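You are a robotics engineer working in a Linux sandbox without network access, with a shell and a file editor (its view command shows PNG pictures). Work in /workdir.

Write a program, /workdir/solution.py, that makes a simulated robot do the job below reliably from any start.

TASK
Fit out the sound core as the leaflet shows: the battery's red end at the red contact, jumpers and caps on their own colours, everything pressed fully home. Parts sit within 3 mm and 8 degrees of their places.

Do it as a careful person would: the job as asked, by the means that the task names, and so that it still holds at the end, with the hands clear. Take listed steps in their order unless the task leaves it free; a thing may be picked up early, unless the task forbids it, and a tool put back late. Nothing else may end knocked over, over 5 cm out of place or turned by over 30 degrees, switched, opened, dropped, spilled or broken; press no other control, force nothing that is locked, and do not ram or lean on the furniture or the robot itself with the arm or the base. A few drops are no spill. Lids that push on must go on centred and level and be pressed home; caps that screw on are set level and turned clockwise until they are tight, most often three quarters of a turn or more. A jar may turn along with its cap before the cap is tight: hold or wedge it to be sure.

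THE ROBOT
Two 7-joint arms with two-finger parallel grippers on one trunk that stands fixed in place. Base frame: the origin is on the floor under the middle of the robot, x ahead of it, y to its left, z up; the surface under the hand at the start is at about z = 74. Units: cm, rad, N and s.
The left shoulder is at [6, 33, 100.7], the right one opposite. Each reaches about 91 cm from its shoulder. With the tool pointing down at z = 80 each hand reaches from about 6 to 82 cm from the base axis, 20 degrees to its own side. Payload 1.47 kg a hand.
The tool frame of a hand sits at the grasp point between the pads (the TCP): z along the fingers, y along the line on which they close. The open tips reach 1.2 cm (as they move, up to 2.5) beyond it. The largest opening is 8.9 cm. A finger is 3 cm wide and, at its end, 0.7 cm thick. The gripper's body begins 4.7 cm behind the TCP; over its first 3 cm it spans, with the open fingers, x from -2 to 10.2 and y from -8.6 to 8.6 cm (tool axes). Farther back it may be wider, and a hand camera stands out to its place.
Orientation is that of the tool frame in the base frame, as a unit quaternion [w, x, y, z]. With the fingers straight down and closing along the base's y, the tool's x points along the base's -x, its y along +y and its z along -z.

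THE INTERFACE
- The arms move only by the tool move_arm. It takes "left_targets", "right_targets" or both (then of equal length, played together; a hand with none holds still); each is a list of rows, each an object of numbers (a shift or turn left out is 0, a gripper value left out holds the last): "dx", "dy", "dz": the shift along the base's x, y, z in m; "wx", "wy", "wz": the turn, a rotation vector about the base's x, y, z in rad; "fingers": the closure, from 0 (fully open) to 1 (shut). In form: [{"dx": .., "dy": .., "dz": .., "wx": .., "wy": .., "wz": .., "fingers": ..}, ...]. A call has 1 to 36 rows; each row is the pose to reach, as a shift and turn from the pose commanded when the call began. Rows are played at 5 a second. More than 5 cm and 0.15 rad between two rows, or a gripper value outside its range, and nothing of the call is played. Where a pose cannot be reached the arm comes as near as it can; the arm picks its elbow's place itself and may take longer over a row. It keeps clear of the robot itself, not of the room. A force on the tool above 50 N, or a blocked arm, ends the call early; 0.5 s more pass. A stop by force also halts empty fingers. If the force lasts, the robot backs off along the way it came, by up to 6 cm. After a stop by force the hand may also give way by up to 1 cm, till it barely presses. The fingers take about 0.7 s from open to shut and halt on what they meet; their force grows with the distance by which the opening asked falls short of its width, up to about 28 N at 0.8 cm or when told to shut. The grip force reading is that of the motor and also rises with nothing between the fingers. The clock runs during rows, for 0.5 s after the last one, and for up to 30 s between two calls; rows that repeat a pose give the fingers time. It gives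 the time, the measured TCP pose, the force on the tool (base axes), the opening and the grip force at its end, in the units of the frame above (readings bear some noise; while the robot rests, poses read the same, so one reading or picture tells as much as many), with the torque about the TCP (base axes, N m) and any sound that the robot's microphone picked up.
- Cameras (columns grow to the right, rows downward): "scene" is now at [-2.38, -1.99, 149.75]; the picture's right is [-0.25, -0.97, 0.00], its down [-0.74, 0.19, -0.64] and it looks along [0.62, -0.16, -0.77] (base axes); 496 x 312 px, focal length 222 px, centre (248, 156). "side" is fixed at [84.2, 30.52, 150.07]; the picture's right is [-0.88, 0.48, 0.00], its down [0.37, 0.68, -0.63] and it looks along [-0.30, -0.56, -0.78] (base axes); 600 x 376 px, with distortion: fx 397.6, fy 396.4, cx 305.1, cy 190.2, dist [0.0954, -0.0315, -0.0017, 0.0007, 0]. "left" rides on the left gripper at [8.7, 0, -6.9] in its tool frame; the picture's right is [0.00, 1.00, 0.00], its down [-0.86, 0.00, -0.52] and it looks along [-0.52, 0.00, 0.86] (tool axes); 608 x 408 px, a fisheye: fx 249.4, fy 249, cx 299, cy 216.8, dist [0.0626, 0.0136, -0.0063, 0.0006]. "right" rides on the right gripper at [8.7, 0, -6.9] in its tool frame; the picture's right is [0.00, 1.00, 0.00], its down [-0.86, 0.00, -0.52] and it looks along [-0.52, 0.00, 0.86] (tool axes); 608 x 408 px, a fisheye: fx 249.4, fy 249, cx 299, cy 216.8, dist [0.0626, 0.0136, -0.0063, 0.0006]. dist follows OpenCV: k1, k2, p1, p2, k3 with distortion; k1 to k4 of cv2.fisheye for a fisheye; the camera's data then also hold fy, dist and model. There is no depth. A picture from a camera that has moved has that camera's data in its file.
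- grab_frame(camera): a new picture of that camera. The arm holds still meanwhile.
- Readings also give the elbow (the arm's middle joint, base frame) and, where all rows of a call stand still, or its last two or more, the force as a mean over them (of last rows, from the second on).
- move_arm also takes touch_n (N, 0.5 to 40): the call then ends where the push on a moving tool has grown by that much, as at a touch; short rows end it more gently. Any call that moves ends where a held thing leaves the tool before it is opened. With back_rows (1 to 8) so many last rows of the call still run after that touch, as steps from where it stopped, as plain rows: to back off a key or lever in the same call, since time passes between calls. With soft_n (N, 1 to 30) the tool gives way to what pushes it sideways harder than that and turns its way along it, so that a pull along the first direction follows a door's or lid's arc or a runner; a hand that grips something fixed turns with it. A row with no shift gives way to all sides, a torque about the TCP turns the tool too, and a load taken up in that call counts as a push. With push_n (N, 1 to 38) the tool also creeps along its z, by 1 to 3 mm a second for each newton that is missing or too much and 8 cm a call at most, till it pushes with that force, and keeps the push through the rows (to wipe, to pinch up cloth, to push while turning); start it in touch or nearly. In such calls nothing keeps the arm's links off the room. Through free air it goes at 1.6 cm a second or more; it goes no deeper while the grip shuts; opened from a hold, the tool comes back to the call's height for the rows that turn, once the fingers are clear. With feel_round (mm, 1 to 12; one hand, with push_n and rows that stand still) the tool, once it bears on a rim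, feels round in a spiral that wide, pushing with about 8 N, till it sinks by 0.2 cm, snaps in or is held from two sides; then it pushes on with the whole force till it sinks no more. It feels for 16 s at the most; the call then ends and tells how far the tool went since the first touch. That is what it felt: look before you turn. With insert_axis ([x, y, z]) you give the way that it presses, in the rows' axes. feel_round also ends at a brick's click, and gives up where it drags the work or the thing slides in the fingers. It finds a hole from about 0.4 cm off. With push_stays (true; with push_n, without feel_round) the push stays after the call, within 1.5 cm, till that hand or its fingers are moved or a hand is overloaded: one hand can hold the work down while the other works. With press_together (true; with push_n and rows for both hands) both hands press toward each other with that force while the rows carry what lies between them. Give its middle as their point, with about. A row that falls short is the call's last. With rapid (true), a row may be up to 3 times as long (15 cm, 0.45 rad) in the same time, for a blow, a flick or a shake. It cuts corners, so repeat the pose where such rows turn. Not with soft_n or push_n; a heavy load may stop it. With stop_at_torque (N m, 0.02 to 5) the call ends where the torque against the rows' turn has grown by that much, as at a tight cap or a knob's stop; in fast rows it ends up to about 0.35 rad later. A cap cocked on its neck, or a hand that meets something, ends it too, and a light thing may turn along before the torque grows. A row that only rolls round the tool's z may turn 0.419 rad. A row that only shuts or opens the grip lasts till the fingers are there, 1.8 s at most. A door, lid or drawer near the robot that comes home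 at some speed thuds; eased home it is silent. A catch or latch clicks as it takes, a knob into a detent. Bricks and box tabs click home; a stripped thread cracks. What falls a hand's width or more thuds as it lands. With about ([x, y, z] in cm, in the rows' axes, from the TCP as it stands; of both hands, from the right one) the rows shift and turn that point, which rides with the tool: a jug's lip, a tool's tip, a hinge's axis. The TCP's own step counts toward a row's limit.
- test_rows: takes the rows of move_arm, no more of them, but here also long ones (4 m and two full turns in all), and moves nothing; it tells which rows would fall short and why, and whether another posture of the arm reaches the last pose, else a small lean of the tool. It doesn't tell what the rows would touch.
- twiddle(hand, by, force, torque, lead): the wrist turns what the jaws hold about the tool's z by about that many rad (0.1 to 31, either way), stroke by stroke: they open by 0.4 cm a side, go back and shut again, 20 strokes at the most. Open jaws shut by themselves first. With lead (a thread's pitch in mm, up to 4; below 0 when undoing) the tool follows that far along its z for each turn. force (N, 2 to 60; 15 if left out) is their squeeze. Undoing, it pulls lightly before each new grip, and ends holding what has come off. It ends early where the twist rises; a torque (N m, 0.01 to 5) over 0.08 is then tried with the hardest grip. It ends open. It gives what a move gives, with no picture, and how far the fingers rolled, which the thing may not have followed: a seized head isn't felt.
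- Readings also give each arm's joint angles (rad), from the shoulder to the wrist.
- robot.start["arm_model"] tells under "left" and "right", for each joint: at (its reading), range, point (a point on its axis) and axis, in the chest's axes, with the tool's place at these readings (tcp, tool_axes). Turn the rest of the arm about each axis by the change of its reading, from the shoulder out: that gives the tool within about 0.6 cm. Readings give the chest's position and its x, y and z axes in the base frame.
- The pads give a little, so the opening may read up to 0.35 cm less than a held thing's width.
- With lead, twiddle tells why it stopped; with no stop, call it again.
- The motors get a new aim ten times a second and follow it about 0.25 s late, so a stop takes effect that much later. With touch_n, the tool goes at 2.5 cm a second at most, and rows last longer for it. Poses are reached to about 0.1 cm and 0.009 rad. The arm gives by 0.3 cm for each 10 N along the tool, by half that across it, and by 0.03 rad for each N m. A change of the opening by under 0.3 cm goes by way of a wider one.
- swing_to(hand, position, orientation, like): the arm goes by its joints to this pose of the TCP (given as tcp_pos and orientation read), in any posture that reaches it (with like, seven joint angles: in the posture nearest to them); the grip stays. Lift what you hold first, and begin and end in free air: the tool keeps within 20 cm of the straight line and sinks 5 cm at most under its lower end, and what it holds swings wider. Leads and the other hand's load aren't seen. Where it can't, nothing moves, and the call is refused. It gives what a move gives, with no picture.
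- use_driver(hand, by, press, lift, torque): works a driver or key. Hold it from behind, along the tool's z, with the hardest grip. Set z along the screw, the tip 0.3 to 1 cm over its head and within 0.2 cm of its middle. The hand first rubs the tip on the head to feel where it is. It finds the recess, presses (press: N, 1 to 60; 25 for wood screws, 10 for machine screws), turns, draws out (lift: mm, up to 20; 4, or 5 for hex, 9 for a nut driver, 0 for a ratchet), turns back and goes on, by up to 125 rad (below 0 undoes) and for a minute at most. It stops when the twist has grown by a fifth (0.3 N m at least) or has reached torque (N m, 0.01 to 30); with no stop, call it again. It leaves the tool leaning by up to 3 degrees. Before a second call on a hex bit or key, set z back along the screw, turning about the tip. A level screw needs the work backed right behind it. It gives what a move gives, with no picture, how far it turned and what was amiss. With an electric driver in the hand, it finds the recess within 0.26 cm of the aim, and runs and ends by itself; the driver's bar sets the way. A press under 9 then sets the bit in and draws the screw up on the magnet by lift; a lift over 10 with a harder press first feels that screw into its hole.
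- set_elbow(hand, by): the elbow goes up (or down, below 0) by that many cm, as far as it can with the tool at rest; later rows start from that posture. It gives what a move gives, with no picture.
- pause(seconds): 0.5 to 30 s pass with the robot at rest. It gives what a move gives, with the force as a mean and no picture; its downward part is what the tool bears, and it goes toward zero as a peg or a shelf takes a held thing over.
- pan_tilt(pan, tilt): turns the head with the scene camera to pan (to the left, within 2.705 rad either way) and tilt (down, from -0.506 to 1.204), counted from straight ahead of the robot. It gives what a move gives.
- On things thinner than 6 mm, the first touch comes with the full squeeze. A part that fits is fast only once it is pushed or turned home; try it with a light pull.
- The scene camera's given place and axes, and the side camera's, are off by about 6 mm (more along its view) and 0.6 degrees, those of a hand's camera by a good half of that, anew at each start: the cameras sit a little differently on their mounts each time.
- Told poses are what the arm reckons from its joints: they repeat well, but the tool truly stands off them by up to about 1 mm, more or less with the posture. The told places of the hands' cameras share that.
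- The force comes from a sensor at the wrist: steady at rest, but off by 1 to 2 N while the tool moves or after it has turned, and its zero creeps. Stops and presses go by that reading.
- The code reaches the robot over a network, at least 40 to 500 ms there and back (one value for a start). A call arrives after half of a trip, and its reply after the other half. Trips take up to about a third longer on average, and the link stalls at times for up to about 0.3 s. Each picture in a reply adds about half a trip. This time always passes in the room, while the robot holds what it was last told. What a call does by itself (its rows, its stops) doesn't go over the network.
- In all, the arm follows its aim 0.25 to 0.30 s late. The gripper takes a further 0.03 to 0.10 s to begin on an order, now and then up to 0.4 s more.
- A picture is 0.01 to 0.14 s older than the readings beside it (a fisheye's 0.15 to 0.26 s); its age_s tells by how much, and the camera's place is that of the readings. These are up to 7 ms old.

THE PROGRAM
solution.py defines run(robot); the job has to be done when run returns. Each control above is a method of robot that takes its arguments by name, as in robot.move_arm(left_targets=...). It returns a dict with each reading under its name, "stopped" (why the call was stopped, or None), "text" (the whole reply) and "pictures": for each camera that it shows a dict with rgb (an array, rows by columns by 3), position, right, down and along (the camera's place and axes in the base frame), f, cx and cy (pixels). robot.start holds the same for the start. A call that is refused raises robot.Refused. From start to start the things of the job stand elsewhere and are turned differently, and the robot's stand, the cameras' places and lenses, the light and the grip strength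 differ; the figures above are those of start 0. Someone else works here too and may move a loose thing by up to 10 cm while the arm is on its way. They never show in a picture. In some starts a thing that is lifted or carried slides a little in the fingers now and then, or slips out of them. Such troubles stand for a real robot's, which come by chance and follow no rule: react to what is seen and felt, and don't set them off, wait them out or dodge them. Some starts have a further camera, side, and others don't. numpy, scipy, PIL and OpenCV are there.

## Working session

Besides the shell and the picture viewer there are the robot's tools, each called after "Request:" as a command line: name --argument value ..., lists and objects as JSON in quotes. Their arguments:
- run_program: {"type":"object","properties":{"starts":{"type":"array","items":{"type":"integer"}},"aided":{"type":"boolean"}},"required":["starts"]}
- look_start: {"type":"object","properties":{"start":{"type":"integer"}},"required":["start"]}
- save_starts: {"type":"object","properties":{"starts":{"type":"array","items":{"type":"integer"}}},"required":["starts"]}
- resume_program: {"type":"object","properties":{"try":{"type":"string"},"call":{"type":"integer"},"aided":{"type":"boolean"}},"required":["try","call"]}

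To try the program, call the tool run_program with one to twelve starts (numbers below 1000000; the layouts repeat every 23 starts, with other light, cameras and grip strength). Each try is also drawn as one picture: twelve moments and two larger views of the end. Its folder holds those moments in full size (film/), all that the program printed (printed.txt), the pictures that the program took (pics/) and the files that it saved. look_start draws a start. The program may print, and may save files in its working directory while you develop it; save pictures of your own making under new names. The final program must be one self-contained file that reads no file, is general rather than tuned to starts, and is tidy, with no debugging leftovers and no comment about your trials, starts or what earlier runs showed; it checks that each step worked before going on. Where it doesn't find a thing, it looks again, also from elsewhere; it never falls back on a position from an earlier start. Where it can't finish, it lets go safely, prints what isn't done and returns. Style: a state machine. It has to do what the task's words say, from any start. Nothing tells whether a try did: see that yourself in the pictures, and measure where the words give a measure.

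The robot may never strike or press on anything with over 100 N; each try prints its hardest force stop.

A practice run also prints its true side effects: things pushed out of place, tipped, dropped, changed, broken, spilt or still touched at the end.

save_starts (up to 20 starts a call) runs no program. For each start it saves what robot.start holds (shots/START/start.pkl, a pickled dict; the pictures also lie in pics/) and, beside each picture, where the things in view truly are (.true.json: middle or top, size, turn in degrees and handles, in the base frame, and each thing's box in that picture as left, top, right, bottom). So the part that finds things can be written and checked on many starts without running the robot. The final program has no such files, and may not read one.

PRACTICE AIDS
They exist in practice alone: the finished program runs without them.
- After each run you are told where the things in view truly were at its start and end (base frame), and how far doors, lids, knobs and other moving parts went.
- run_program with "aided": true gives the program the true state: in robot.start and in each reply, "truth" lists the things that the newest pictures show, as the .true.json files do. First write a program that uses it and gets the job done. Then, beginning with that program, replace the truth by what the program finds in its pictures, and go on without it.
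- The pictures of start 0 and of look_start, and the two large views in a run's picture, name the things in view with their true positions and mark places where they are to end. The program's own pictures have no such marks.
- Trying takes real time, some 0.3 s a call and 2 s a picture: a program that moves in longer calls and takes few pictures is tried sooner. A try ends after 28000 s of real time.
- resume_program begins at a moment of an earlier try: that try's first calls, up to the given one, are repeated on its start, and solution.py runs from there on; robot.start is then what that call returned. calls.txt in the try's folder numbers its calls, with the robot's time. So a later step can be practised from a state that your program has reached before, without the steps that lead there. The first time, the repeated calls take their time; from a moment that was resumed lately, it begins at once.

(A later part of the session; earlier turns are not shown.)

```bash
cd /workdir; cat src/10_base.py src/25_models.py src/27_kinds.py; cat dev/hook.py; cat dev/build.py
```

```text
"""Fits out the sound core in the leaflet's order.

Lengths are in cm and poses are 4 x 4 matrices in the base frame. A part's own frame lies in the middle
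of its underside as it is fitted, with x along the spine from the speaker towards the lens.
"""
import collections
import contextlib
import functools
import itertools
import re

import cv2
import numpy as np
from scipy.linalg import block_diag
from scipy.spatial.transform import Rotation

X, Y, Z = np.eye(3)
HANDS = ('left', 'right')


# ---------------------------------------------------------------- poses

def unit(v):
    return v / np.maximum(np.linalg.norm(v, axis=-1, keepdims=True), 1e-12)


def pose(R=np.eye(3), at=(0, 0, 0)):
    R, at = np.asarray(R, float), np.asarray(at, float)
    T = np.zeros(np.broadcast_shapes(R.shape[:-2], at.shape[:-1]) + (4, 4))
    T[..., :3, :3], T[..., :3, 3], T[..., 3, 3] = R, at, 1
    return T


def shift(x=0., y=0., z=0.):
    return pose(at=(x, y, z))


def turn(axis, degrees):
    return pose(Rotation.from_rotvec(np.radians(np.asarray(degrees, float))[..., None] * axis).as_matrix())


def inv(T):
    R = np.swapaxes(T[..., :3, :3], -1, -2)
    return pose(R, -(R @ T[..., :3, 3:])[..., 0])


def apply(T, points):
    """Moves one point or a list of points by one pose or by each of many poses."""
    points = np.asarray(points)
    moved = points @ np.swapaxes(T[..., :3, :3], -1, -2)
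    return moved + (T[..., :3, 3] if points.ndim == 1 else T[..., None, :3, 3])


def twist(delta, about=(0, 0, 0)):
    """The motion of a shift delta[:3] and a turn delta[3:] round the point `about`."""
    delta, about = np.asarray(delta, float), np.asarray(about, float)
    R = Rotation.from_rotvec(delta[..., 3:]).as_matrix()
    return pose(R, about + delta[..., :3] - (R @ about[..., None])[..., 0])


def untwist(T, about=(0, 0, 0)):
    about = np.asarray(about, float)
    return np.r_[apply(T, about) - about, Rotation.from_matrix(T[:3, :3]).as_rotvec()]


def angle_between(A, B):
    """The turn from one pose to another, in degrees."""
    trace = np.einsum('...ij,...ij->...', A[..., :3, :3], B[..., :3, :3])
    return np.degrees(np.arccos(np.clip((trace - 1) / 2, -1, 1)))


def swing_onto(a, b):
    """The least turn that takes the direction a to the direction b."""
    axis = np.cross(a, b)
    if np.linalg.norm(axis) < 1e-9:
        axis = np.cross(a, X if abs(a[0]) < 0.9 else Y)
    return turn(unit(axis), np.degrees(np.arccos(np.clip(np.dot(a, b), -1, 1))))



# ---------------------------------------------------------------- the kit

BOARD = np.array([33.97, 11.96, 1.1])
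FLOOR = 0.6
LEAFLET, LEAN, WALLS, FRONT = (21, 18.2), 0.5, (58, 38), 31


def faces(radii, paint, length, height):
    """Rings of paint on both end faces of a block."""
    disc = lathe([(r, length / 2) for r in radii], paint)
    return [disc.moved(shift(z=height / 2) @ turn(Y, side)) for side in (90, -90)]


def post(length, x, inner, thick, high, lead, paint, yaw):
    """An upright that stands `inner` off the middle line, with a lead-in towards that line."""
    cuts = ((inner, FLOOR), (inner, high - lead), (inner + lead, high))
    rings = [[(x + i * length / 2, y, z) for i, y in ((1, near), (1, inner + thick), (-1, inner + thick), (-1, near))]
             for near, z in cuts]
    return Solid(rings + [[(x, inner + (lead + thick) / 2, high)] * 4], paint).moved(turn(Z, yaw))


def spine_solids():
    solids = [box(30.15, 3.6, 0, FLOOR, 'grey', rounding=0.2)]
    for length, width, x, high in ((1.2, 2.6, -13.77, 1.49), (4.8, 2.4, -2.59, 1.09), (4.0, 2.2, 4.6, 1.19),
                                   (2.0, 2.4, 11.9, 1.49), (1.1, 2.6, 14.14, 1.49)):
        solids.append(pocket(length + 0.04, width + 0.04, FLOOR, high, 0.33, 0.13, 'grey', x))
    cradle = [post(1.86, 0, 3.28, 0.31, 2.28, 0.15, paint, yaw) for paint, yaw in (('red', -90), ('black', 90))]
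    cradle += [post(length, side * x, 0.92, 0.43, 1.69, 0.13, 'grey', yaw)
               for length, x in ((0.86, 2.87), (0.3, 1.21)) for side in (1, -1) for yaw in (0, 180)]
    solids += [solid.moved(shift(-9.18)) for solid in cradle]
    for x, outer, inner, high, paint in ((1.21, 0.7, 0.29, 1.77, 'steel'), (8.6, 1.01, 0.73, 1.29, 'brass')):
        solids.append(lathe([(inner, FLOOR), (outer, FLOOR), (outer, high), (inner + 0.08, high),
                             (inner, high - 0.08), (inner, FLOOR)], paint, (x, 0)))
    return solids


def jumper(paint):
    return [box(1.2, 1.6, 0.7, 1.93, paint, rounding=0.08), box(0.97, 1.37, 0, 0.7, paint)]


def cap(paint):
    profile = [(0, 0.8), (0.31, 0.8), (0.31, 0.1), (0.41, 0), (0.75, 0), (0.75, 1.02), (0.6, 1.17), (0, 1.17)]
    return [lathe(profile, ['black'] * 2 + [paint] * 5)]


def kit_solids():
    stem = [(0.78, 1.56), (0.76, 1.56), (0.29, 1.56), (0.29, 2.32), (0, 2.32)]
    return {
        'speaker': [box(1.2, 2.6, 0, 2.6, 'black', rounding=0.2)]
        + faces((1.16, 1.14, 0.42, 0), ['black', 'cone', 'bronze'], 1.24, 2.6),
        'battery': [lathe([(0, -3.24), (0.9, -3.24), (0.9, 1.98), (0.9, 3.24), (0, 3.24)],
                          ['green', 'green', 'red', 'red']).moved(shift(z=0.9) @ turn(Y, 90))],
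        'clip': [box(0.99, 2.72, 1.85, 2.24, 'yellow', rounding=0.05)]
        + [box(0.99, 0.42, 0, 1.85, 'yellow', (0, y), 0.05) for y in (1.15, -1.15)],
        'sound card': [frame([(0, 0, 0), (2.38, 1.18, 0), (2.38, 1.18, 1.03), (2.38, 1.18, 1.25), (0, 0, 1.25)],
                             ['black', 'black', 'green', 'green']), box(1.0, 1.2, 1.25, 1.35, 'black')]
        + [pocket(1.0, 1.4, 1.25, 1.86, 0.34, 0.135, paint, x) for paint, x in (('red', -1.4), ('white', 1.4))],
        'switch block': [box(4.0, 2.2, 0, 1.55, 'slate', rounding=0.16)]
        + [lathe(stem, ['slate'] + [paint] * 3, (x, 0)) for paint, x in (('orange', -1.1), ('blue', 1.1))],
        'red jumper': jumper('red'),
        'white jumper': jumper('white'),
        'cutoff pin': [lathe([(0, 0), (0.18, 0), (0.26, 0.08), (0.26, 0.9), (0.7, 0.9), (0.7, 2.0), (0.6, 2.1), (0, 2.1)],
                             'steel')],
        'orange cap': cap('orange'),
        'blue cap': cap('blue'),
        'crystal': [lathe([(0, 0), (0.7, 0), (0.7, 1.8), (0, 2.58)], 'purple', sides=6).moved(turn(Z, 30))],
        'light module': [box(2.0, 2.39, 0, 2.39, 'copper', rounding=0.08)]
        + faces((0.54, 0.52, 0), ['copper', 'lamp'], 2.04, 2.39),
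        'lens': [box(1.1, 2.58, 0, 2.58, 'teal', rounding=0.17)] + faces((1.1, 1.08, 0), ['teal', 'glass'], 1.16, 2.58),
        'cage': [lathe([(1.04, 0.68), (1.04, 0.1), (1.14, 0), (1.4, 0), (1.4, 0.68), (1.04, 0.68)], 'brass'),
                 lathe([(0, 2.76), (1.4, 2.76), (1.4, 3.68), (1.2, 3.88), (0, 3.88)], 'brass')]
        + [box(0.25, 0.4, 0.68, 2.76, 'brass', (1.235, 0)).moved(turn(Z, yaw)) for yaw in range(0, 360, 60)],
    }


def finger_shape(side):
    """The end of one finger: its pad faces -y and its tip lies at z = 0."""
    return Shape([box(2.72, 0.33, -3.75, -0.075, 'black', (-0.08 * side, 0.165), 0.05),
                  box(2.88, 0.51, -3.8, 0, 'black', (0, 0.585), 0.05), box(1.6, 0.53, -3.8, -1.1, 'black', (0, 1.105))], 0.2, 1.)


SPINE, FINGERS = Shape(spine_solids(), 0.15, 0.25), (finger_shape(1), finger_shape(-1))
PLATE = Shape([box(2 * BOARD[0], 2 * BOARD[1], -BOARD[2], 0, 'tan')], 0.5, 5.)
FITTINGS = Shape([box(2.32, 2.32, 0, 1.08, 'wood', (4, 7.5))]
                 + [box(0.97, 2.86, 0, 0.44, 'wood', (x, 0)) for x in (15.64, -15.64)]
                 + [box(7.96, 0.97, 0, 0.44, 'wood', (0, y)) for y in (2.36, -2.36)]
                 + [box(0.46, 0.46, 0, 0.65, 'wood', (-26 + x, -7.5 + y)) for x in (2.52, -2.52) for y in (1.12, -1.12)])
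KNUCKLE = Shape([frame([(0, 0, -9), (1.3, 3.6, -9), (1.3, 1.1, -3.3), (0, 0, -3.3)], 'black', (0, 1.3))], 9., 9.)


class Kind:
    """One sort of part: its shape, the turns that leave it as it is, and the ways in which it can lie."""

    def __init__(self, name, solids, axis=Z, folds=1, two_faced=False, looks=None):
        self.name, self.shape, self.axis, self.round = name, Shape(solids), axis, folds == ROUND
        self.turns = self.likeness(folds, two_faced)
        self.looks = self.likeness(looks or folds, two_faced)
        self.tells = [paint for paint in self.shape.paint_names if (self.shape.skin_paint == paint).mean() > 0.08]
        self.faint = self.tells[0] in ('steel', 'white')
        rests = [swing_onto(down, -Z) for down in (-Z, Z, Y, -Y, X, -X)]
        self.rests = self.distinct([turn(Z, yaw) @ rest for rest in rests for yaw in range(0, 360, 15)], 5, self.looks)

    def likeness(self, folds, two_faced):
        turns = turn(self.axis, np.arange(folds) * 360 / folds)
        turns = np.r_[turns, turns @ turn(Z, 180)] if two_faced else turns
        return shift(*self.shape.middle) @ turns @ shift(*-self.shape.middle)

    def distinct(self, poses, degrees, turns):
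        """The poses without those that, but for one of the turns, are near an earlier one."""
        kept = np.empty((0, 4, 4))
        for T in poses:
            if not (angle_between(kept[:, None], T @ turns) < degrees).any():
                kept = np.r_[kept, T[None]]
        return kept

    def laid(self, poses, at, height):
        """The poses moved so that the middle lies over `at` and the lowest point at that height."""
        poses = poses.copy()
        poses[..., :2, 3] += at[:2] - apply(poses, self.shape.middle)[..., :2]
        poses[..., 2, 3] += height - apply(poses, self.shape.corners)[..., 2].min(-1)
        return poses

    def nearest(self, T, goal):
        """The pose nearest to T that puts the part at the goal."""
        if not self.round:
            goals = goal @ self.turns
            return goals[angle_between(goals, T).argmin()]
        T = swing_onto(T[:3, :3] @ self.axis, goal[:3, :3] @ self.axis) @ T
        return shift(*apply(goal, self.shape.middle) - apply(T, self.shape.middle)) @ T

    def rolled_level(self, T):
        """A round part that lies on its side, rolled so that its y is level; any other pose as it is."""
        axis = T[:3, :3] @ self.axis
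        if not self.round or abs(axis[2]) > 0.98:
            return T
        level = unit(np.cross(Z, axis))
        roll = turn(self.axis, np.degrees(np.arctan2(np.cross(T[:3, 1], level) @ axis, T[:3, 1] @ level)))
        return T @ shift(*self.shape.middle) @ roll @ shift(*-self.shape.middle)

    def unsteadiness(self, T):
        """A cost for leaving the part in that pose: none on a broad foot, endless where it would topple."""
        corners = apply(T, self.shape.corners) - apply(T, self.shape.middle)
        foot = corners[corners[:, 2] < corners[:, 2].min() + 0.03]
        if self.round and abs(T[2, :3] @ self.axis) < 0.1:
            return 1.
        lean = (foot @ turn(Z, np.arange(0, 360, 15))[:, :3, 0].T).max(0).min() / -corners[:, 2].min()
        return 0. if lean > 0.3 else 12. if lean > 0.12 else np.inf


ROUND = 24
LIKENESS = {'speaker': (X, 4, True), 'lens': (X, 4, True), 'light module': (X, 4, True), 'battery': (X, ROUND),
            'clip': (Z, 2), 'red jumper': (Z, 2), 'white jumper': (Z, 2), 'crystal': (Z, 6), 'cutoff pin': (Z, ROUND),
            'orange cap': (Z, ROUND), 'blue cap': (Z, ROUND), 'cage': (Z, ROUND, False, 6)}
KINDS = {name: Kind(name, solids, *LIKENESS.get(name, ())) for name, solids in kit_solids().items()}


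# ======== dev hook
import pickle,time,os,sys,traceback,glob,copy
_LOG=open('log.txt','w'); _t0=time.time()
np.set_printoptions(precision=2,suppress=True,linewidth=200)
def log(*a): print(*a,file=_LOG,flush=True)
_NAMES={'lens block':'lens','copper light module':'light module','purple crystal':'crystal','crystal cage':'cage','green battery':'battery','battery clip':'clip','orange button cap':'orange cap','blue button cap':'blue cap'}
class Spy:
    def __init__(s,r): s.r=r; s.Refused=r.Refused; s.start=r.start; s.n=0; s.job=None; s.pics=0
    def __getattr__(s,name):
        f=getattr(s.r,name)
        def g(**k):
            s.n+=1; _q=[s.job.arm and s.job.arm.joints]
            try: r=f(**k)
            except Exception as e: log('   REFUSED',name,e); raise
            j=s.job; a=j.arm
            if name=='grab_frame':
                s.last=r
                P=dict(r['pictures'][k['camera']]); pickle.dump(P,open(f'p{s.n}.pkl','wb')) if DUMP else None
                return r
            o={x:y for x,y in k.items() if not x.endswith('targets') and x not in('position','orientation','like','insert_axis')}
            snd=[l for l in r['text'].split('\n') if 'heard' in l.lower()]
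            rows=k.get('left_targets') or k.get('right_targets') or []
            grip=len(rows)==2 and 'fingers' in rows[0] and abs(rows[0]['dx'])<1e-9
            if a and (name=='move_arm' and (o or grip) or r['stopped'] or snd or name in('swing_to','set_elbow')):
                h=a.hand; keep=a.sounds[:]; a.read(r); a.sounds[:]=keep; rel=''
                if getattr(j,'home',None) is not None and j.state in('insert','tamp','relatch','review','poke'): rel='rel '+str((inv(j.spine)[:3,:3]@(a.pose-j.home)[:3,3]))+' %.1fd'%angle_between(a.pose,j.home)
                if name in('swing_to','set_elbow'): rel=f'q {_q[0]} > {a.joints}'
                log(f'   #{s.n} {name[:5]}',o,'F',np.array(r[h+'_contact_force']).round(1),'o',r[h+'_opening'],rel,('TOUCH' if 'touch was asked' in r['stopped'] or 'as much as was asked' in r['stopped'] else 'STOP '+r['stopped'][:200]) if r['stopped'] else '',*snd)
            if TEXT: log(len(rows),r['text'])
            return r
        return g
DUMP=False; TEXT=False
def _ov(view,items,centre,half,n=240):
    c=view.project(np.asarray(centre,float)); k=half*249/np.linalg.norm(centre-view.eye); s=n/(2*k)
    A=np.array([[s,0,n/2-s*c[0]],[0,s,n/2-s*c[1]]])
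    im=cv2.warpAffine(view.rgb,A,(n,n),flags=cv2.INTER_CUBIC); im=(255*(np.clip(im,0,255)/255)**.8).astype(np.uint8)
    for i,(shape,T) in enumerate(items):
        e=Edges(view,shape,T,2,items[:i]+items[i+1:]); a=e.agreement()
        for p,g in zip(e.pixels@A[:,:2].T+A[:,2],a): cv2.circle(im,(int(p[0]*16),int(p[1]*16)),9,(0,255,0) if g>.4 else (255,0,255),-1,cv2.LINE_AA,4)
    return im
def snap(job,tag,views,items,centre,half):
    im=np.hstack([_ov(v,items,centre,half) for v in views]); cv2.putText(im,f'{job.robot.n} {tag}',(3,12),0,.4,(255,255,0))
    cv2.imwrite(f'ov{job.robot.n:04d}_{tag}.jpg',im[:,:,::-1])
def tw(T,about=(0,0,0)): d=untwist(T,about); return f'{d[:3]} {np.degrees(d[3:]).round(1)}'
def desc(T): return f"{np.degrees(np.arcsin(T[2,0])):.0f}/{np.degrees(np.arcsin(T[2,1])):.0f}y{np.degrees(np.arctan2(T[1,0],T[0,0])):.0f}"
def wrap(cls,name,after):
    f=getattr(cls,name)
    def g(self,*a,**k):
        r=f(self,*a,**k); after(self,r,*a); return r
    g.__name__=name; setattr(cls,name,g)
_Q=[]
wrap(Search,'lying',lambda s,r:_Q.append(round(float(r[0]),2)))
_R=[None]
wrap(Search,'refine',lambda s,r,*a:_R.__setitem__(0,r))
def _true(j,kind,near):
    return [t for t in j.robot.last.get('truth',[]) if _NAMES.get(t['name'],t['name'])==kind.name and np.linalg.norm(np.array(t['centre'])-near)<2.5]
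def _dump(j,view,tag,**k):
    pickle.dump(dict(pic=j.robot.last['pictures'][j.arm.hand],mount=j.arm.mount,camera=j.arm.camera,opening=view.opening,step=j.parts.index(j.part),board=j.board,spine=j.spine,
        fitted=[p.fitted for p in j.parts],poses=[p.pose for p in j.parts],truth=j.robot.last.get('truth'),**k),open(f'd{j.robot.n:04d}_{tag}.pkl','wb'))
def _fh(j,slide,view):
    k=j.part.kind; T=view.tool@j.held; nominal=j.gripped; m=apply(nominal,k.shape.middle); c=apply(T,k.shape.middle); _dump(j,view,j.state,gripped=j.gripped)
    log(f'   #{j.robot.n} hold q{j.dev:.2f} slide {slide:.2f}',untwist(j.held@inv(nominal),m)[:3],*[f"true {(np.array(t['centre'])-apply(view.tool,m))@view.tool[:3,:3]} {t['tilt']}" for t in _true(j,k,c)])
    if abs(slide)>.14: snap(j,'hold',[view],[(k.shape,T)],c,k.shape.radius+1)
wrap(Job,'see_hold',_fh)
def _ss(j,ag,view,*a):
    k=j.part.kind; seat=j.spine@j.part.seat
    log(f'   spine a{ag:.2f}',tw(inv(j.board@j.part.seat)@seat))
    if j.held is not None: snap(j,'seat',[view],[(k.shape,view.tool@j.held),(j.assembly,j.spine)],seat[:3,3]+Z,k.shape.radius+2)
wrap(Job,'see_spine',_ss)
def _sd(j,r,p,views):
    _dump(j,views[-1],'check'); log(f'   #{j.robot.n} seated q{r[0]:.2f} h{r[1]:.2f}',*[f"true {apply(inv(j.spine),np.array(t['centre']))-apply(p.seat,p.kind.shape.middle)} {t['yaw']} {t['tilt']}" for t in _true(j,p.kind,p.middle)])
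    snap(j,'check',views,[(p.kind.shape,p.pose)],p.middle,p.kind.shape.radius+1.5)
wrap(Job,'see_seated',_sd)
def _wf(name,f):
    g=globals()[name]
    def h(*a): r=g(*a); f(r); return r
    globals()[name]=h
_wf('find_board',lambda r:log(f'   board {r[1]:.2f}')); _wf('calibrate',lambda r:log(f'   calibrated {r[1]:.2f}'))
def _after(j,name):
    p=j.part
    if name in('survey','search'): log('   q',_Q,'missing',[q.kind.name for q in j.parts if q.pose is None])
    if name=='inspect':
        log('   q',_Q, *(() if p.pose is None else (apply(inv(j.board),p.middle),desc(p.pose))))
        if p.pose is not None and j.views: snap(j,'insp',j.views[-2:],[(p.kind.shape,p.pose)],p.middle,p.kind.shape.radius+1.5)
    if name=='plan' and j.move: m=j.move; j.planned=p.pose; log('   ',m.arm.hand,m.width,desc(m.take),'>',desc(m.put),m.seats)
    if name=='pick' and _R[0]: log('   hover q%.2f'%_R[0][1],tw(_R[0][2]@inv(j.planned),apply(j.planned,p.kind.shape.middle)))
    _Q.clear()
def _save(j):
    d=dict(spine=j.spine,board=j.board,parts=[{k:v for k,v in vars(p).items() if k!='kind'} for p in j.parts],arms=[(a.mount,a.camera,a.offset) for a in j.arms],arm=j.arm and j.arms.index(j.arm),
           clock=max(a.reply['clock'] for a in j.arms),tcp=[a.told[:3,3] for a in j.arms])
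    pickle.dump(d,open(f'state{j.robot.n:04d}.pkl','wb'))
def _load(j,d):
    j.set_board(d['board']); j.spine=d['spine']; j.arm=None if d['arm'] is None else j.arms[d['arm']]
    for p,v in zip(j.parts,d['parts']): vars(p).update({k:v[k] for k in ('pose','fitted','last_seen','quality')})
    j.arms[0].sounds=['snap']*j.open_latches(); ({})
    for a,v in zip(j.arms,d['arms']): a.mount,a.camera,a.offset=v; a.read(j.robot.start)
    j.mark_fitted(j.parts[0],j.parts[0].fitted)
RESUME=None; STOP=None
def run(robot):
    spy=Spy(robot); log(os.getcwd(),globals().get('SOFT'))
    if RESUME:
        d=pickle.loads(RESUME); spy.start=dict(robot.start); spy.start['arm_model']=d['arm_model']
        spy.start['pictures']={h:dict(rgb=np.zeros((4,4,3)),f=1,cx=0,cy=0,right=X,down=Y,along=Z,position=X) for h in HANDS}
    j=spy.job=Job(spy); j.state=''
    def traced(state):
        def g():
            j.state=name=state.__name__
            if name=='choose':
                _save(j)
                if STOP and sum(p.fitted for p in j.parts)>=STOP: return None
            else: log(f'{name} [{j.part.kind.name if j.part else ""}] #{spy.n} t={max(a.reply["clock"] for a in j.arms):.0f} real={time.time()-_t0:.0f}')
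            try: nxt=state()
            except Mishap as m: log('   MISHAP',m); raise
            _after(j,name)
            return nxt
        g.__name__=state.__name__
        return g
    for n in 'find survey choose search inspect plan pick carry put_back set_down align insert check tamp relatch review recover finish poke'.split():
        if hasattr(j,n): setattr(j,n,traced(getattr(j,n)))
    if RESUME: _load(j,d); j.find=j.choose; spy.n=d['n']
    try: j.run()
    except Exception: log(traceback.format_exc()); print(traceback.format_exc()[-600:])
    log('END',spy.n,f'real={time.time()-_t0:.0f} cpu={time.process_time():.0f}')
import sys,glob,pickle
src=''.join(open(f).read() for f in sorted(glob.glob('/workdir/src/*.py')))
if sys.argv[1:2]!=['final']:
    src+=open('/workdir/dev/hook.py').read()
    for a in sys.argv[1:]:
        if a.startswith('resume='):
            run,n=a[7:].split(':'); d=pickle.load(open(f'/workdir/runs/{run}/state{int(n):04d}.pkl','rb')); d['n']=int(n)
            d['arm_model']=pickle.load(open('/workdir/shots/%d/start.pkl'%(int(run.split('start')[1])%23),'rb'))['arm_model']
            src+=f'RESUME={pickle.dumps(d)!r}\n'
        elif a.endswith('.py'): src+=open(a).read()
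        else: src+=a+'\n'
open('/workdir/solution.py','w').write(src); compile(src,'s','exec')
```

```bash
cd /workdir; cat src/30_view.py src/42_board.py src/44_search.py; cat dev/lg.sh; cat dev/exp3.py
```

```text
# ---------------------------------------------------------------- pictures

class View:
    """One picture with its camera."""

    def __init__(self, picture):
        self.rgb = np.asarray(picture['rgb'], np.float32)
        self.focal = np.array([picture['f'], picture.get('fy', picture['f'])])
        self.centre = np.array([picture['cx'], picture['cy']])
        self.fisheye = picture.get('model') == 'fisheye'
        self.dist = picture.get('dist')
        axes = np.array([picture['right'], picture['down'], picture['along']], float).T
        self.told = pose(Rotation.from_matrix(axes).as_matrix(), picture['position'])
        self.pose, self.eye, self.hiders, self.light = self.told, self.told[:3, 3], [], None

    def project(self, points):
        c = (points - self.eye) @ self.pose[:3, :3]
        if not self.fisheye:
            return self.centre + self.focal * c[..., :2] / np.maximum(c[..., 2:], 1e-3)
        r = np.maximum(np.hypot(c[..., 0], c[..., 1]), 1e-9)
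        return self.centre + self.focal * c[..., :2] * (self.bend(np.arctan2(r, c[..., 2])) / r)[..., None]

    def bend(self, angle):
        k, square = self.dist, angle * angle
        return angle * (1 + square * (k[0] + square * (k[1] + square * (k[2] + square * k[3]))))

    def rays(self, pixels):
        """The direction in which each pixel of a fisheye looks."""
        flat = (pixels - self.centre) / self.focal
        r, angles = np.maximum(np.linalg.norm(flat, axis=-1, keepdims=True), 1e-9), np.linspace(0, 1.5, 200)
        angle = np.interp(r, self.bend(angles), angles)
        return np.concatenate([flat / r * np.sin(angle), np.cos(angle)], -1) @ self.pose[:3, :3].T

    def holds(self, pixels, border=6):
        """Whether pixels lie in the picture, inside the lens circle and off the gripper's housing."""
        u, v = pixels[..., 0], pixels[..., 1]
        height, width = self.rgb.shape[:2]
        inside = (u > border) & (v > border) & (u < width - border) & (v < height - border)
        if self.fisheye:
            inside &= np.hypot(u - self.centre[0], v - self.centre[1]) < 1.12 * self.focal[0] - border
            inside &= v < self.centre[1] + 0.58 * self.focal[1] - border
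        return inside

    def sample(self, pixels, image=None):
        flat = pixels.reshape(len(pixels), -1, 2).astype(np.float32)
        image = self.rgb if image is None else image
        found = cv2.remap(image, flat, None, cv2.INTER_CUBIC, borderMode=cv2.BORDER_REPLICATE)
        return found.reshape(pixels.shape[:-1] + image.shape[2:])

    def clear(self, points, hiders=()):
        """Which points show in the picture, with the fingers and the given shapes in the way."""
        seen = self.holds(self.project(points))
        for shape, T in itertools.chain(self.hiders, hiders):
            back = inv(T)
            seen[seen] = ~shape.hides(apply(back, self.eye), apply(back, points[seen]), 0.06)
        return seen


class Edges:
    """A shape's edges in one picture, each point with the colour steps that were found across it."""

    def __init__(self, view, shape, T, reach, hiders=(), keep=None, own=False):
        index, at, across, rim = shape.outline(apply(inv(T), view.eye))
        at, across, along = apply(T, at), across @ T[:3, :3].T, shape.along[index] @ T[:3, :3].T
        seen = np.ones(len(at), bool) if keep is None else keep(at)
        seen[seen] = view.holds(view.project(at[seen])) if own else view.clear(at[seen], hiders)
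        self.view, self.index, self.at, self.rim = view, index[seen], at[seen], rim[seen]
        self.pixels = view.project(self.at)
        normal = (view.project(self.at + 0.01 * across[seen]) - self.pixels) / 0.01
        tangent = (view.project(self.at + 0.01 * along[seen]) - self.pixels) / 0.01
        self.gain = across[seen] * np.linalg.norm(normal, axis=1, keepdims=True)
        self.weight = np.minimum(1, shape.span[self.index] * np.linalg.norm(tangent, axis=1) / 3)
        self.normal = unit(normal)
        self.steps, self.strength = np.zeros((2, len(self.at), 4))
        if len(self.at):
            self.find_steps(unit(tangent), reach)

    def find_steps(self, tangent, reach):
        offsets = np.arange(-reach - 1, reach + 1.1, 0.5)
        line = self.pixels[:, None] + offsets[:, None] * self.normal[:, None]
        strips = [self.view.sample(line + k * tangent[:, None]) for k in (-1.2, 0, 1.2)]
        colour = sum(strips) / 3

        def contrast(change, level):
            grey = change.mean(-1, keepdims=True)
            return np.linalg.norm(grey + 1.5 * (change - grey), axis=-1) / (level.mean(-1) + 40)

        slope = contrast(colour[:, 2:] - colour[:, :-2], colour[:, 1:-1])
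        sideways = contrast(strips[2] - strips[0], colour)[:, 2:-2] / 2.4
        before, here, after = slope[:, :-2], slope[:, 1:-1], slope[:, 2:]
        top = (here > before) & (here >= after)
        place = offsets[2:-2] + 0.25 * (before - after) / np.minimum(before + after - 2 * here, -1e-9) * top
        size = np.maximum(here - 1.5 * sideways, 0) * top
        best = np.argsort(-size, axis=1)[:, :4]
        size = np.take_along_axis(size, best, 1)
        self.steps = np.take_along_axis(place, best, 1)
        self.strength = size ** 2 / (size ** 2 + 0.035 ** 2) * (0.6 + 0.4 * size / (size[:, :1] + 1e-9))

    def motion(self, about):
        """How far each point moves across its edge, in pixels, with a twist round `about`."""
        return np.hstack([self.gain, np.cross(self.at - about, self.gain)])

    def agreement(self, blur=0.8):
        return (self.strength * np.exp(-0.5 * (self.steps / blur) ** 2)).max(1, initial=0)


def settle(J, edges, stiffness, blurs, pull=None):
    """The change of the unknowns that lays the edges on their colour steps, and what is known of it."""
    steps, strength, weight = (np.concatenate([getattr(e, k) for e in edges]) for k in ('steps', 'strength', 'weight'))
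    pull = np.zeros(J.shape[1]) if pull is None else pull
    delta, known = np.zeros(J.shape[1]), stiffness
    for blur in blurs:
        for _ in range(3):
            odds = strength * np.exp(-0.5 * ((steps - (J @ delta)[:, None]) / blur) ** 2)
            odds *= (weight / (odds.sum(1) + 0.15) / max(blur, 1) ** 2)[:, None]
            known = (J.T * odds.sum(1)) @ J + stiffness
            delta = np.linalg.solve(known, J.T @ (odds * steps).sum(1) + stiffness @ pull)
    return delta, known


def spread(shifts, degrees):
    """The stiffness of a pose that is known to within those shifts and turns."""
    return np.diag(1 / np.r_[np.broadcast_to(shifts, 3), np.radians(np.broadcast_to(degrees, 3))] ** 2)


def fit(views, shape, T, stiffness, hiders=(), reaches=(5, 3, 2), keep=None):
    """Refines a pose on the edges in the pictures; gives it with the share of its edges that were found."""
    first = T
    for reach in reaches:
        about = apply(T, shape.middle)
        edges = [Edges(view, shape, T, reach, hiders, keep) for view in views]
        J = np.vstack([e.motion(about) for e in edges])
        delta, _ = settle(J, edges, stiffness, (reach / 2.5, reach / 3.5), untwist(first @ inv(T), about))
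        T = twist(delta, about) @ T
    edges = [Edges(view, shape, T, 2, hiders, keep) for view in views]
    weight = np.concatenate([e.weight * np.where(e.rim, 1, 0.5) for e in edges])
    return T, weight @ np.concatenate([e.agreement() for e in edges]) / max(weight.sum(), 5)



def find_board(views, table):
    """The tan board's rough pose, its y pointing away from the robot, and how much of it showed."""
    cell = 0.5
    grid = np.stack(np.broadcast_arrays(np.arange(15, 105, cell)[:, None], np.arange(-80, 80, cell), table + BOARD[2]), -1)
    votes = []
    for view in views:
        pixels = view.project(grid)
        seen = view.holds(pixels)
        colour = np.log(np.maximum(view.sample(pixels), 0) + 8)
        colour -= np.median(colour[seen], axis=0)
        red, green, blue = np.moveaxis(colour, -1, 0)
        tan = (green - blue > 0.13) & (red - green < green - blue) & (red > green)
        plain = np.abs(colour - colour.mean(-1, keepdims=True)).max(-1) < 0.08
        votes.append(seen * (tan - 0.5 * (plain & (green > -0.5))))
    votes = np.clip(np.sum(votes, 0), -1, 1).astype(np.float32)
    around = np.stack(np.meshgrid(*[np.arange(-42, 42.1, cell)] * 2, 0, indexing='ij'), -1)[:, :, 0]
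    found = []
    for yaw in range(-170, -9, 2):
        beyond = (np.abs(around @ turn(Z, yaw)[:3, :3])[..., :2] - BOARD[:2]).max(-1)
        kernel = np.where(beyond < 0, 1., -1. * (beyond < 4)) / (beyond < 0).sum()
        score = cv2.filter2D(votes, -1, kernel, borderType=cv2.BORDER_CONSTANT)
        best = np.unravel_index(score.argmax(), score.shape)
        found.append((score[best], shift(*grid[best]) @ turn(Z, yaw)))
    score, T = max(found, key=lambda item: item[0])
    return T, score


def calibrate(views, arms, board):
    """Finds the pose of the board and its bare spine, together with how far each hand camera truly sits off its told place."""
    first = board
    stiffness = block_diag(spread((2, 2, 0.05), (0.05, 0.05, 5)), *[spread((0.3, 0.3, 0.6), 0.4)] * 2,
                           *[spread(0.02, 0.05)] * len(views))
    for reach in (24, 14, 8, 5, 3, 3, 2, 2):
        edges, rows = [], []
        for (k, view), shape in itertools.product(enumerate(views), [PLATE] + [SPINE] * (reach < 5)):
            view.place()
            found = Edges(view, shape, board, reach, keep=lambda at: np.linalg.norm(at - view.eye, axis=1) < 30)
            J = np.zeros((len(found.at), len(views) + 3, 6))
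            J[:, 0], J[:, 3 + k] = found.motion(board[:3, 3]), found.motion(view.eye)
            J[:, 1 + arms.index(view.arm)] = -J[:, 3 + k] @ np.kron(np.eye(2), view.pose[:3, :3])
            edges.append(found)
            rows.append(J.reshape(len(J), len(stiffness)))
        pull = np.r_[untwist(first @ inv(board), board[:3, 3]), np.ravel([-untwist(arm.mount) for arm in arms]),
                     np.zeros(6 * len(views))]
        delta = settle(np.vstack(rows), edges, 4 * stiffness, (reach / 2.5, reach / 3.5), pull)[0].reshape(-1, 6)
        board = twist(delta[0], board[:3, 3]) @ board
        for arm, change in zip(arms, delta[1:]):
            arm.mount, arm.camera = arm.mount @ twist(change), arm.camera @ twist(change)
    for arm in arms:
        find_fingers([view for view in views if view.arm is arm], arm)
    return board, np.concatenate([found.agreement() for found in edges]).mean()


def find_fingers(views, arm):
    """Sets the camera's place on the hand so that the fingers' outlines lie where the pictures show them."""
    for reach in (6, 4, 2, 2):
        edges = []
        for view in views:
            view.place()
            edges += [Edges(view, shape, T, reach, keep=lambda at: apply(inv(T), at)[:, 2] > -2.6, own=True)
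                      for shape, T in view.hiders if shape in FINGERS]
        for found in edges:
            found.weight *= found.rim
        J = np.vstack([found.gain @ found.view.tool[:3, :3] for found in edges])
        arm.camera = shift(*-settle(J, edges, 400 * np.eye(3), (reach / 2.5, reach / 3.5))[0]) @ arm.camera
    for view in views:
        view.place()


# ---------------------------------------------------------------- finding parts

def lattice(x, y, z, step):
    """Shifts in even steps, up to that far either way along each axis."""
    return np.array(list(itertools.product(*[np.arange(-round(r / step), round(r / step) + 1) * step for r in (x, y, z)])))


def ground_height(board, points):
    return board[2, 3] - BOARD[2] * (beyond_board(board, points) > 0)


def hints(views, board, known, kinds):
    """For each kind, the places in the work area where its paints and unexplained edges gather; the likeliest first."""
    cell = 0.4
    local = np.stack(np.meshgrid(np.arange(-54, 54, cell), np.arange(-30, 26, cell), 0), -1)[:, :, 0]
    grid = apply(board, local)
    grid[..., 2] = ground_height(board, grid) + 0.9
    free = in_work_area(board, grid, 0.5)
    votes, count = {kind: 0 for kind in kinds}, 0
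    for view in views:
        patch, pixels = Patch(view, board, known), view.project(grid)
        weight = free * (view.sample(pixels, np.float32(patch.open)) > 0.9) * view.holds(pixels)
        weight = weight * np.minimum(1, 22 / np.linalg.norm(grid - view.eye, axis=-1)) ** 4
        edges = np.maximum(patch.edges.max(0), 0) * ~patch.busy
        for kind in kinds:
            colour = np.max([patch.colour(paint) for paint in kind.tells], (0, 1)).clip(0)
            votes[kind] += weight * view.sample(pixels, np.float32(colour + edges * kind.faint))
        count += weight
    found = {}
    for kind in kinds:
        vote = cv2.GaussianBlur(votes[kind] / (count + 0.3), (0, 0), 0.4 * kind.shape.radius / cell)
        peaks = (vote == cv2.dilate(vote, np.ones((7, 7)))) & (vote > 0.08)
        found[kind] = grid[peaks][np.argsort(-vote[peaks])][:6]
    return found


def views_of(views, at, count):
    """The nearest pictures that show a place whole."""
    around = at + lattice(1.2, 1.2, 0, 1.2)
    seen = [view for view in views if np.linalg.norm(view.eye - at) < 42 and view.clear(around).mean() > 0.7]
    return sorted(seen, key=lambda view: np.linalg.norm(view.eye - at))[:count]


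class Search:
    """Matches one kind of part against what some pictures show round a place."""

    def __init__(self, kind, at, reach, views, board, known):
        self.kind, self.at, self.reach, self.views, self.board = kind, at, reach, views, board
        self.near = [(shape, T) for shape, T in known if np.linalg.norm(apply(T, shape.middle) - at) < shape.radius + 9]
        size = reach + kind.shape.radius
        self.patches = [Patch(view, board, self.near, at + lattice(size, size, size, size) * [1, 1, 0.7]) for view in views]

    def best(self, poses, shifts, count):
        """The best few of the poses, each at its best shift."""
        scores = sum(patch.scores(self.kind, poses, shifts)[0] for patch in self.patches[:3])
        kept = []
        for k in np.argsort(-scores.max(1)):
            T = shift(*shifts[scores[k].argmax()]) @ poses[k]
            if all(angle_between(other, T @ self.kind.looks).min() > 25 or abs(other[2, 3] - T[2, 3]) > 0.9 for other in kept):
                kept.append(T)
                if len(kept) == count:
                    break
        return kept

    def refine(self, T, stiffness):
        """Fits a pose on the edges; gives its score, its quality from 0 to 1 and the pose."""
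        T, agreement = fit(self.views, self.kind.shape, T, stiffness, self.near, (4, 2, 2))
        score, most = np.sum([[value.item() for value in patch.scores(self.kind, T[None], np.zeros((1, 3)), self.near)]
                              for patch in self.patches], 0)
        return score + agreement * most, (score / max(most, 1) + agreement) / 2, T

    def tumbled(self, T):
        """Like refine, after trying the part at tilts and heights round that pose."""
        for degrees, reach in ((16, 0.6), (9, 0.3)):
            turns = twist(np.c_[np.zeros((27, 3)), np.radians(lattice(degrees, degrees, degrees, degrees))],
                          apply(T, self.kind.shape.middle))
            T = self.best(turns @ T, lattice(reach, reach, reach, 0.15), 1)[0]
        score, quality, T = self.refine(T, spread(0.3, 10))
        return score - 0.06 * abs(score), quality, T

    def lying(self):
        """The quality and the pose of the likeliest way in which the part lies there, flat or leaning on something."""
        kind, size = self.kind, self.kind.shape.radius + self.reach
        around = lattice(size, size, 0, size / 2)
        heights = ground_height(self.board, self.at + around)
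        levels, shifts = np.unique(heights), lattice(self.reach, self.reach, 0, 0.15)
        starts = self.best(np.concatenate([kind.laid(kind.rests, self.at, level) for level in levels]), shifts, 3)
        found = [self.refine(T, spread((0.3, 0.3, 0.03), (0.3, 0.3, 10))) for T in starts]
        quality = max(found, key=lambda item: item[0])[1]
        if len(levels) > 1 and quality > 0.1:
            tilt = turn(unit(np.cross((heights - heights.mean()) @ around, Z)), 25)
            starts = starts[:2] + self.best(kind.laid(tilt @ kind.rests, self.at, levels[0]), shifts, 2)
        if len(starts) > 3 or 0.1 < quality < 0.45:
            found += [self.tumbled(T) for T in starts]
        return max(found, key=lambda item: item[0])[1:]
#!/bin/bash
sed -e 's/  */ /g; s/\[ /[/g; s/ \]/]/g; s/move_ //; s/np.float64//g' -e "s/'//g; s/, soft_n: 2//; s/ real=[0-9]*//; s/\([^0-9]\)0\./\1./g; s/ (left hand)//; s/ (right hand)//; s/heard: //g; s/{push_n: \([0-9]*\)}/P\1/; s/{touch_n: \([0-9]*\)}/T\1/; s/{} /G /; s/-\.\([] ]\)/.\1/g" "$@"
# pop threshold: fit the switch only, then press on it with shut fingers
STEPS=[s for s in STEPS if s[0]=='switch block']
def poke(self):
    part=self.parts[0]; arm=self.arm; self.part=part
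    def at(x,yaw):
        tools=self.seat(part)@shift(x,0,2.32+tip_height(0))@turn(Z,[yaw,yaw+180])@DOWN
        return tools[arm.effort(tools).argmin()]
    def press(x,yaw,forces,stop,**o):
        tool=self.home=at(x,yaw); log('  PRESS',x,yaw,o); self.travel(arm,tool,0)
        arm.follow([shift(z=.6)@tool,shift(z=-.2)@tool],.2,rest=1,touch_n=2)
        for f in forces:
            if stop(): break
            arm.push(f,**o); log('      torque',arm.reply[arm.hand+'_torque'])
    popped=lambda:self.open_latches()>0
    for x,yaw,o in((1.3,90,{}),(-1.3,90,{}),(1.3,90,{'soft_n':1}),(1.3,90,{'soft_n':30}),(0,0,{})):
        press(x,yaw,(8,10,12,14,17,20,25,30),popped,**o)
        if popped(): press(0,0,(3,5,8,12),lambda:not popped())
    return self.finish
Job.poke=poke; Job.review=lambda s:s.poke
```

```bash
cd /workdir/runs; ls -d 016*; for d in 016*; do bash ../dev/lg.sh $d/log.txt | sed -n '1,60p' | cut -c1-200; break; done; cat ../src/40_colour.py | head -60
```

```text
016_start10
016_start12
/workdir/runs/016_start10 None
find [] #0 t=0
 board 1.21
survey [] #0 t=0
 #4 swing {hand: left} F [-.8 .4 -2.2] o 8.88 q [-.17 -.05 .8 2.37 -.51 .81 1.47] > [.74 .04 .08 2.35 -.65 .76 1.81] 
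 #35 swing {hand: right} F [.4 -2. 5.3] o 8.88 q [-.21 .77 .91 1.52 -.51 1.27 .82] > [.45 .56 .01 1.53 .05 1.2 .33] 
 calibrated .61
 q [.6] missing []
plan [switch block] #48 t=80
 right 2.2 0/-0y-46 > -0/-0y90 True
pick [switch block] #48 t=80
 #52 T5 F [.3 .2 .4] o 2.76 
 #53 G F [.2 .4 1.] o 2.2 
 hover q.62 [.05 .06 .] [. . -.4]
carry [switch block] #53 t=99
align [switch block] #56 t=106
 #57 T4 F [-.1 .1 -.3] o 2.2 
 #58 hold q.28 slide .02 [.02 . .02] true [.06 .18 -.01] 0
 spine a.65 [.06 -.11 -.02] [-.1 .1 -.1]
insert [switch block] #58 t=109
 #59 T4 F [.3 -.1 .3] o 2.2 rel [.02 -.08 .8] .4d 
 #60 T3 F [-.7 -.2 2.2] o 2.2 rel [-.03 .1 .06] .1d 
 #61 P5 F [-1.9 -.8 6.] o 2.2 rel [-.04 .09 -.05] .1d snap
 #62 G F [-.3 -.1 .1] o 2.8 rel [-.04 .09 -.04] .2d 
check [switch block] #62 t=118
 spine a.64 [.07 -.04 .03] [. .1 .1]
 #65 seated q.40 h-.04 true [-.09 .2 .02] -90.0 0
<lambda> [] #65 t=120
poke [] #65 t=120
 PRESS 1.3 90 {}
 #67 T2 F [-.4 .3 .7] o .0 rel [.01 .01 .07] .3d TOUCH
 #68 P8 F [-.6 -.5 6.8] o .0 rel [.01 . .06] .5d 
 torque [.01, -.04, .0]
 #69 P10 F [-2.8 -1.7 11.2] o .0 rel [. .01 .05] .5d 
 torque [-.01, .01, .02]
 #70 P12 F [-.6 -.3 11.5] o .0 rel [. -.01 .05] .6d 
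 torque [.03, -.06, .0]
 #71 P14 F [-2.1 -1.4 14.3] o .0 rel [. . .05] .7d 
 torque [.05, .01, .01]
 #72 P17 F [-1.3 -.7 16.1] o .0 rel [. -.01 .05] 1.0d 
 torque [.07, -.02, .0]
 #73 P20 F [-1. . 18.3] o .0 rel [. -.02 .04] 1.3d 
 torque [.04, -.05, .0]
 #74 P25 F [-.8 -.2 23.9] o .0 rel [. -.04 .03] 1.6d 
 torque [.06, -.04, .0]
 #75 P30 F [-1.1 -.4 29.3] o .0 rel [. -.05 .02] 2.0d 
 torque [.08, .01, .0]
 PRESS -1.3 90 {}
 MISHAP the right hand did not get to its goal
recover [switch block] #76 t=144
 #77 G F [-.3 .1 .3] o 2.8 
<lambda> [] #77 t=146
poke [] #77 t=146
 PRESS 1.3 90 {}
 #80 T2 F [-.4 . .7] o .0 rel [-.01 .05 .06] .1d TOUCH
 #81 P8 F [-.5 -.8 6.7] o .0 rel [.02 .15 .05] .5d 
 torque [.05, -.03, .01]
 #82 P10 F [-2.6 -1.6 11.3] o .0 rel [.02 .16 .05] .5d 
 torque [-.01, .04, .02]
 #83 P12 F [-1.2 -.8 12.9] o .0 rel [.03 .14 .04] .7d 


# ---------------------------------------------------------------- colours

# Each paint's brightness, redness and blueness (logarithms, against the table's grey), and the Cholesky factor of their scatter.
PAINTS = {
    'table': (0.00, 0.00, 0.00, 0.00, 0.104, 0.000, 0.019, 0.000, 0.000, 0.019),
    'tan': (-0.06, 0.12, -0.24, 0.00, 0.105, 0.000, 0.019, 0.001, 0.000, 0.020),
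    'black': (-0.68, 0.02, -0.06, 0.50, 0.334, 0.005, 0.072, 0.009, -0.047, 0.091),
    'slate': (-0.40, 0.01, 0.02, 0.44, 0.211, 0.010, 0.144, 0.003, -0.157, 0.073),
    'cone': (-0.15, 0.01, -0.03, 0.68, 0.187, -0.010, 0.050, 0.022, -0.072, 0.051),
    'bronze': (-0.02, 0.05, -0.08, 0.46, 0.139, -0.001, 0.053, 0.008, -0.081, 0.049),
    'green': (-0.62, -0.42, -0.42, 0.32, 0.259, 0.035, 0.245, 0.033, 0.097, 0.111),
    'red': (-0.53, 0.87, -0.11, 0.51, 0.245, -0.113, 0.231, 0.018, 0.039, 0.090),
    'yellow': (-0.01, 0.16, -0.86, 0.68, 0.207, -0.013, 0.036, 0.084, -0.117, 0.209),
    'white': (0.37, 0.02, -0.02, 0.62, 0.201, 0.002, 0.039, 0.011, -0.020, 0.040),
    'orange': (-0.26, 0.55, -0.62, 0.66, 0.197, -0.033, 0.084, 0.076, -0.157, 0.108),
    'blue': (-0.45, -0.33, 0.48, 0.51, 0.195, 0.050, 0.132, -0.037, -0.099, 0.058),
    'steel': (-0.06, 0.05, -0.08, 0.36, 0.228, 0.015, 0.065, 0.003, -0.081, 0.066),
    'purple': (-0.34, 0.36, 0.60, 0.41, 0.209, -0.022, 0.093, -0.005, 0.178, 0.122),
    'copper': (-0.58, 0.60, -0.54, 0.43, 0.328, -0.105, 0.128, 0.106, -0.125, 0.124),
    'lamp': (0.13, 0.19, -0.69, 0.67, 0.208, -0.042, 0.077, 0.055, 0.006, 0.107),
    'teal': (-0.27, -0.45, -0.01, 0.30, 0.277, 0.124, 0.246, -0.007, -0.055, 0.053),
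    'glass': (0.37, -0.16, -0.07, 0.69, 0.210, -0.009, 0.058, 0.023, -0.054, 0.044),
    'brass': (-0.50, 0.22, -0.57, 0.29, 0.286, -0.020, 0.064, 0.065, -0.120, 0.102),
    'grey': (0.08, 0.02, -0.02, 0.44, 0.221, 0.003, 0.026, 0.006, -0.010, 0.029),
    'wood': (0.07, 0.20, -0.29, 0.62, 0.155, -0.001, 0.024, 0.005, -0.011, 0.031),
}
TONES = np.array([[1, 1, 1], [3, -3, 0], [0, -3, 3]], np.float32).T / 3


def likelihoods(tones):
    """How well each paint suits each tone, as logarithms: by paint, then for side faces and for top faces."""
    flat = np.ascontiguousarray(tones.reshape(-1, 3).T)
    for *mean, lit, a, b, c, d, e, f in PAINTS.values():
        sharpen = np.linalg.inv(np.float32([[a, 0, 0], [b, c, 0], [d, e, f]]))
        off = sharpen @ (flat - np.float32(mean)[:, None])
        distances = [((off - sharpen[:, :1] * np.float32(change)) ** 2).sum(0) for change in (-lit, 0)]
        yield (-np.float32(np.log(a * c * f)) - 4 * np.log1p(np.array(distances) / 5)).reshape(2, *tones.shape[:2])


def beyond_board(board, points):
    """How far points lie outside the board's outline; below zero over the board."""
    return (np.abs(apply(inv(board), points)[..., :2]) - BOARD[:2]).max(-1)


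def backdrop(view, board, pixels):
    """What the pixels show where no part is in the way: board, table or other things; and the hand's own fingers."""
    rays = view.rays(pixels)
    top, foot = (view.eye + rays * ((board[2, 3] - depth - view.eye[2]) / np.minimum(rays[..., 2:], -0.05))
                 for depth in (0, BOARD[2]))
    beyond = np.minimum(beyond_board(board, top), beyond_board(board, foot))
    rim = (beyond < 0.25) & (beyond_board(board, top) > -0.25)
    shown, origin, stride = view.holds(pixels, 2), pixels[0, 0], pixels[0, 1, 0] - pixels[0, 0, 0]
    for shape, T in view.hiders:
        hull = cv2.convexHull(((view.project(apply(T, shape.edge)) - origin) / stride).astype(np.int32))
        shown &= cv2.dilate(cv2.fillConvexPoly(np.zeros(shown.shape, np.uint8), hull, 1), np.ones((3, 3))) == 0
    eye, way = apply(inv(board), view.eye), rays @ board[:3, :3]
    facing = Y - LEAN * Z
    sheet = eye + way * ((LEAFLET[1] - 0.3 + LEAN * BOARD[2] - eye @ facing) / np.maximum(way @ facing, 1e-3))[..., None]
```

```bash
cd /workdir/runs; sed -n '66,80p' 016_start10/calls.txt | cut -c1-420; ls 016_start10 | head -30
```

```text
66 124.6 s move_arm
67 128.2 s move_arm
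68 130.1 s move_arm
69 132.0 s move_arm
70 133.9 s move_arm
71 135.8 s move_arm
72 137.7 s move_arm
73 139.6 s move_arm
74 141.5 s move_arm
75 143.4 s move_arm
76 144.5 s move_arm
77 146.0 s move_arm
78 147.1 s move_arm
79 148.7 s move_arm
80 152.2 s move_arm
calls.txt
d0058_align.pkl
d0065_check.pkl
film
film.png
log.txt
ov0058_seat.jpg
ov0065_check.jpg
pics
printed.txt
solution.py
state0048.pkl
state0065.pkl
state0077.pkl
state0090.pkl
state0103.pkl
state0116.pkl
state0129.pkl
state0142.pkl
state0155.pkl
state0168.pkl
state0188.pkl
state0201.pkl
state0214.pkl
state0227.pkl
state0240.pkl
state0253.pkl
state0266.pkl
state0279.pkl
state0292.pkl
```

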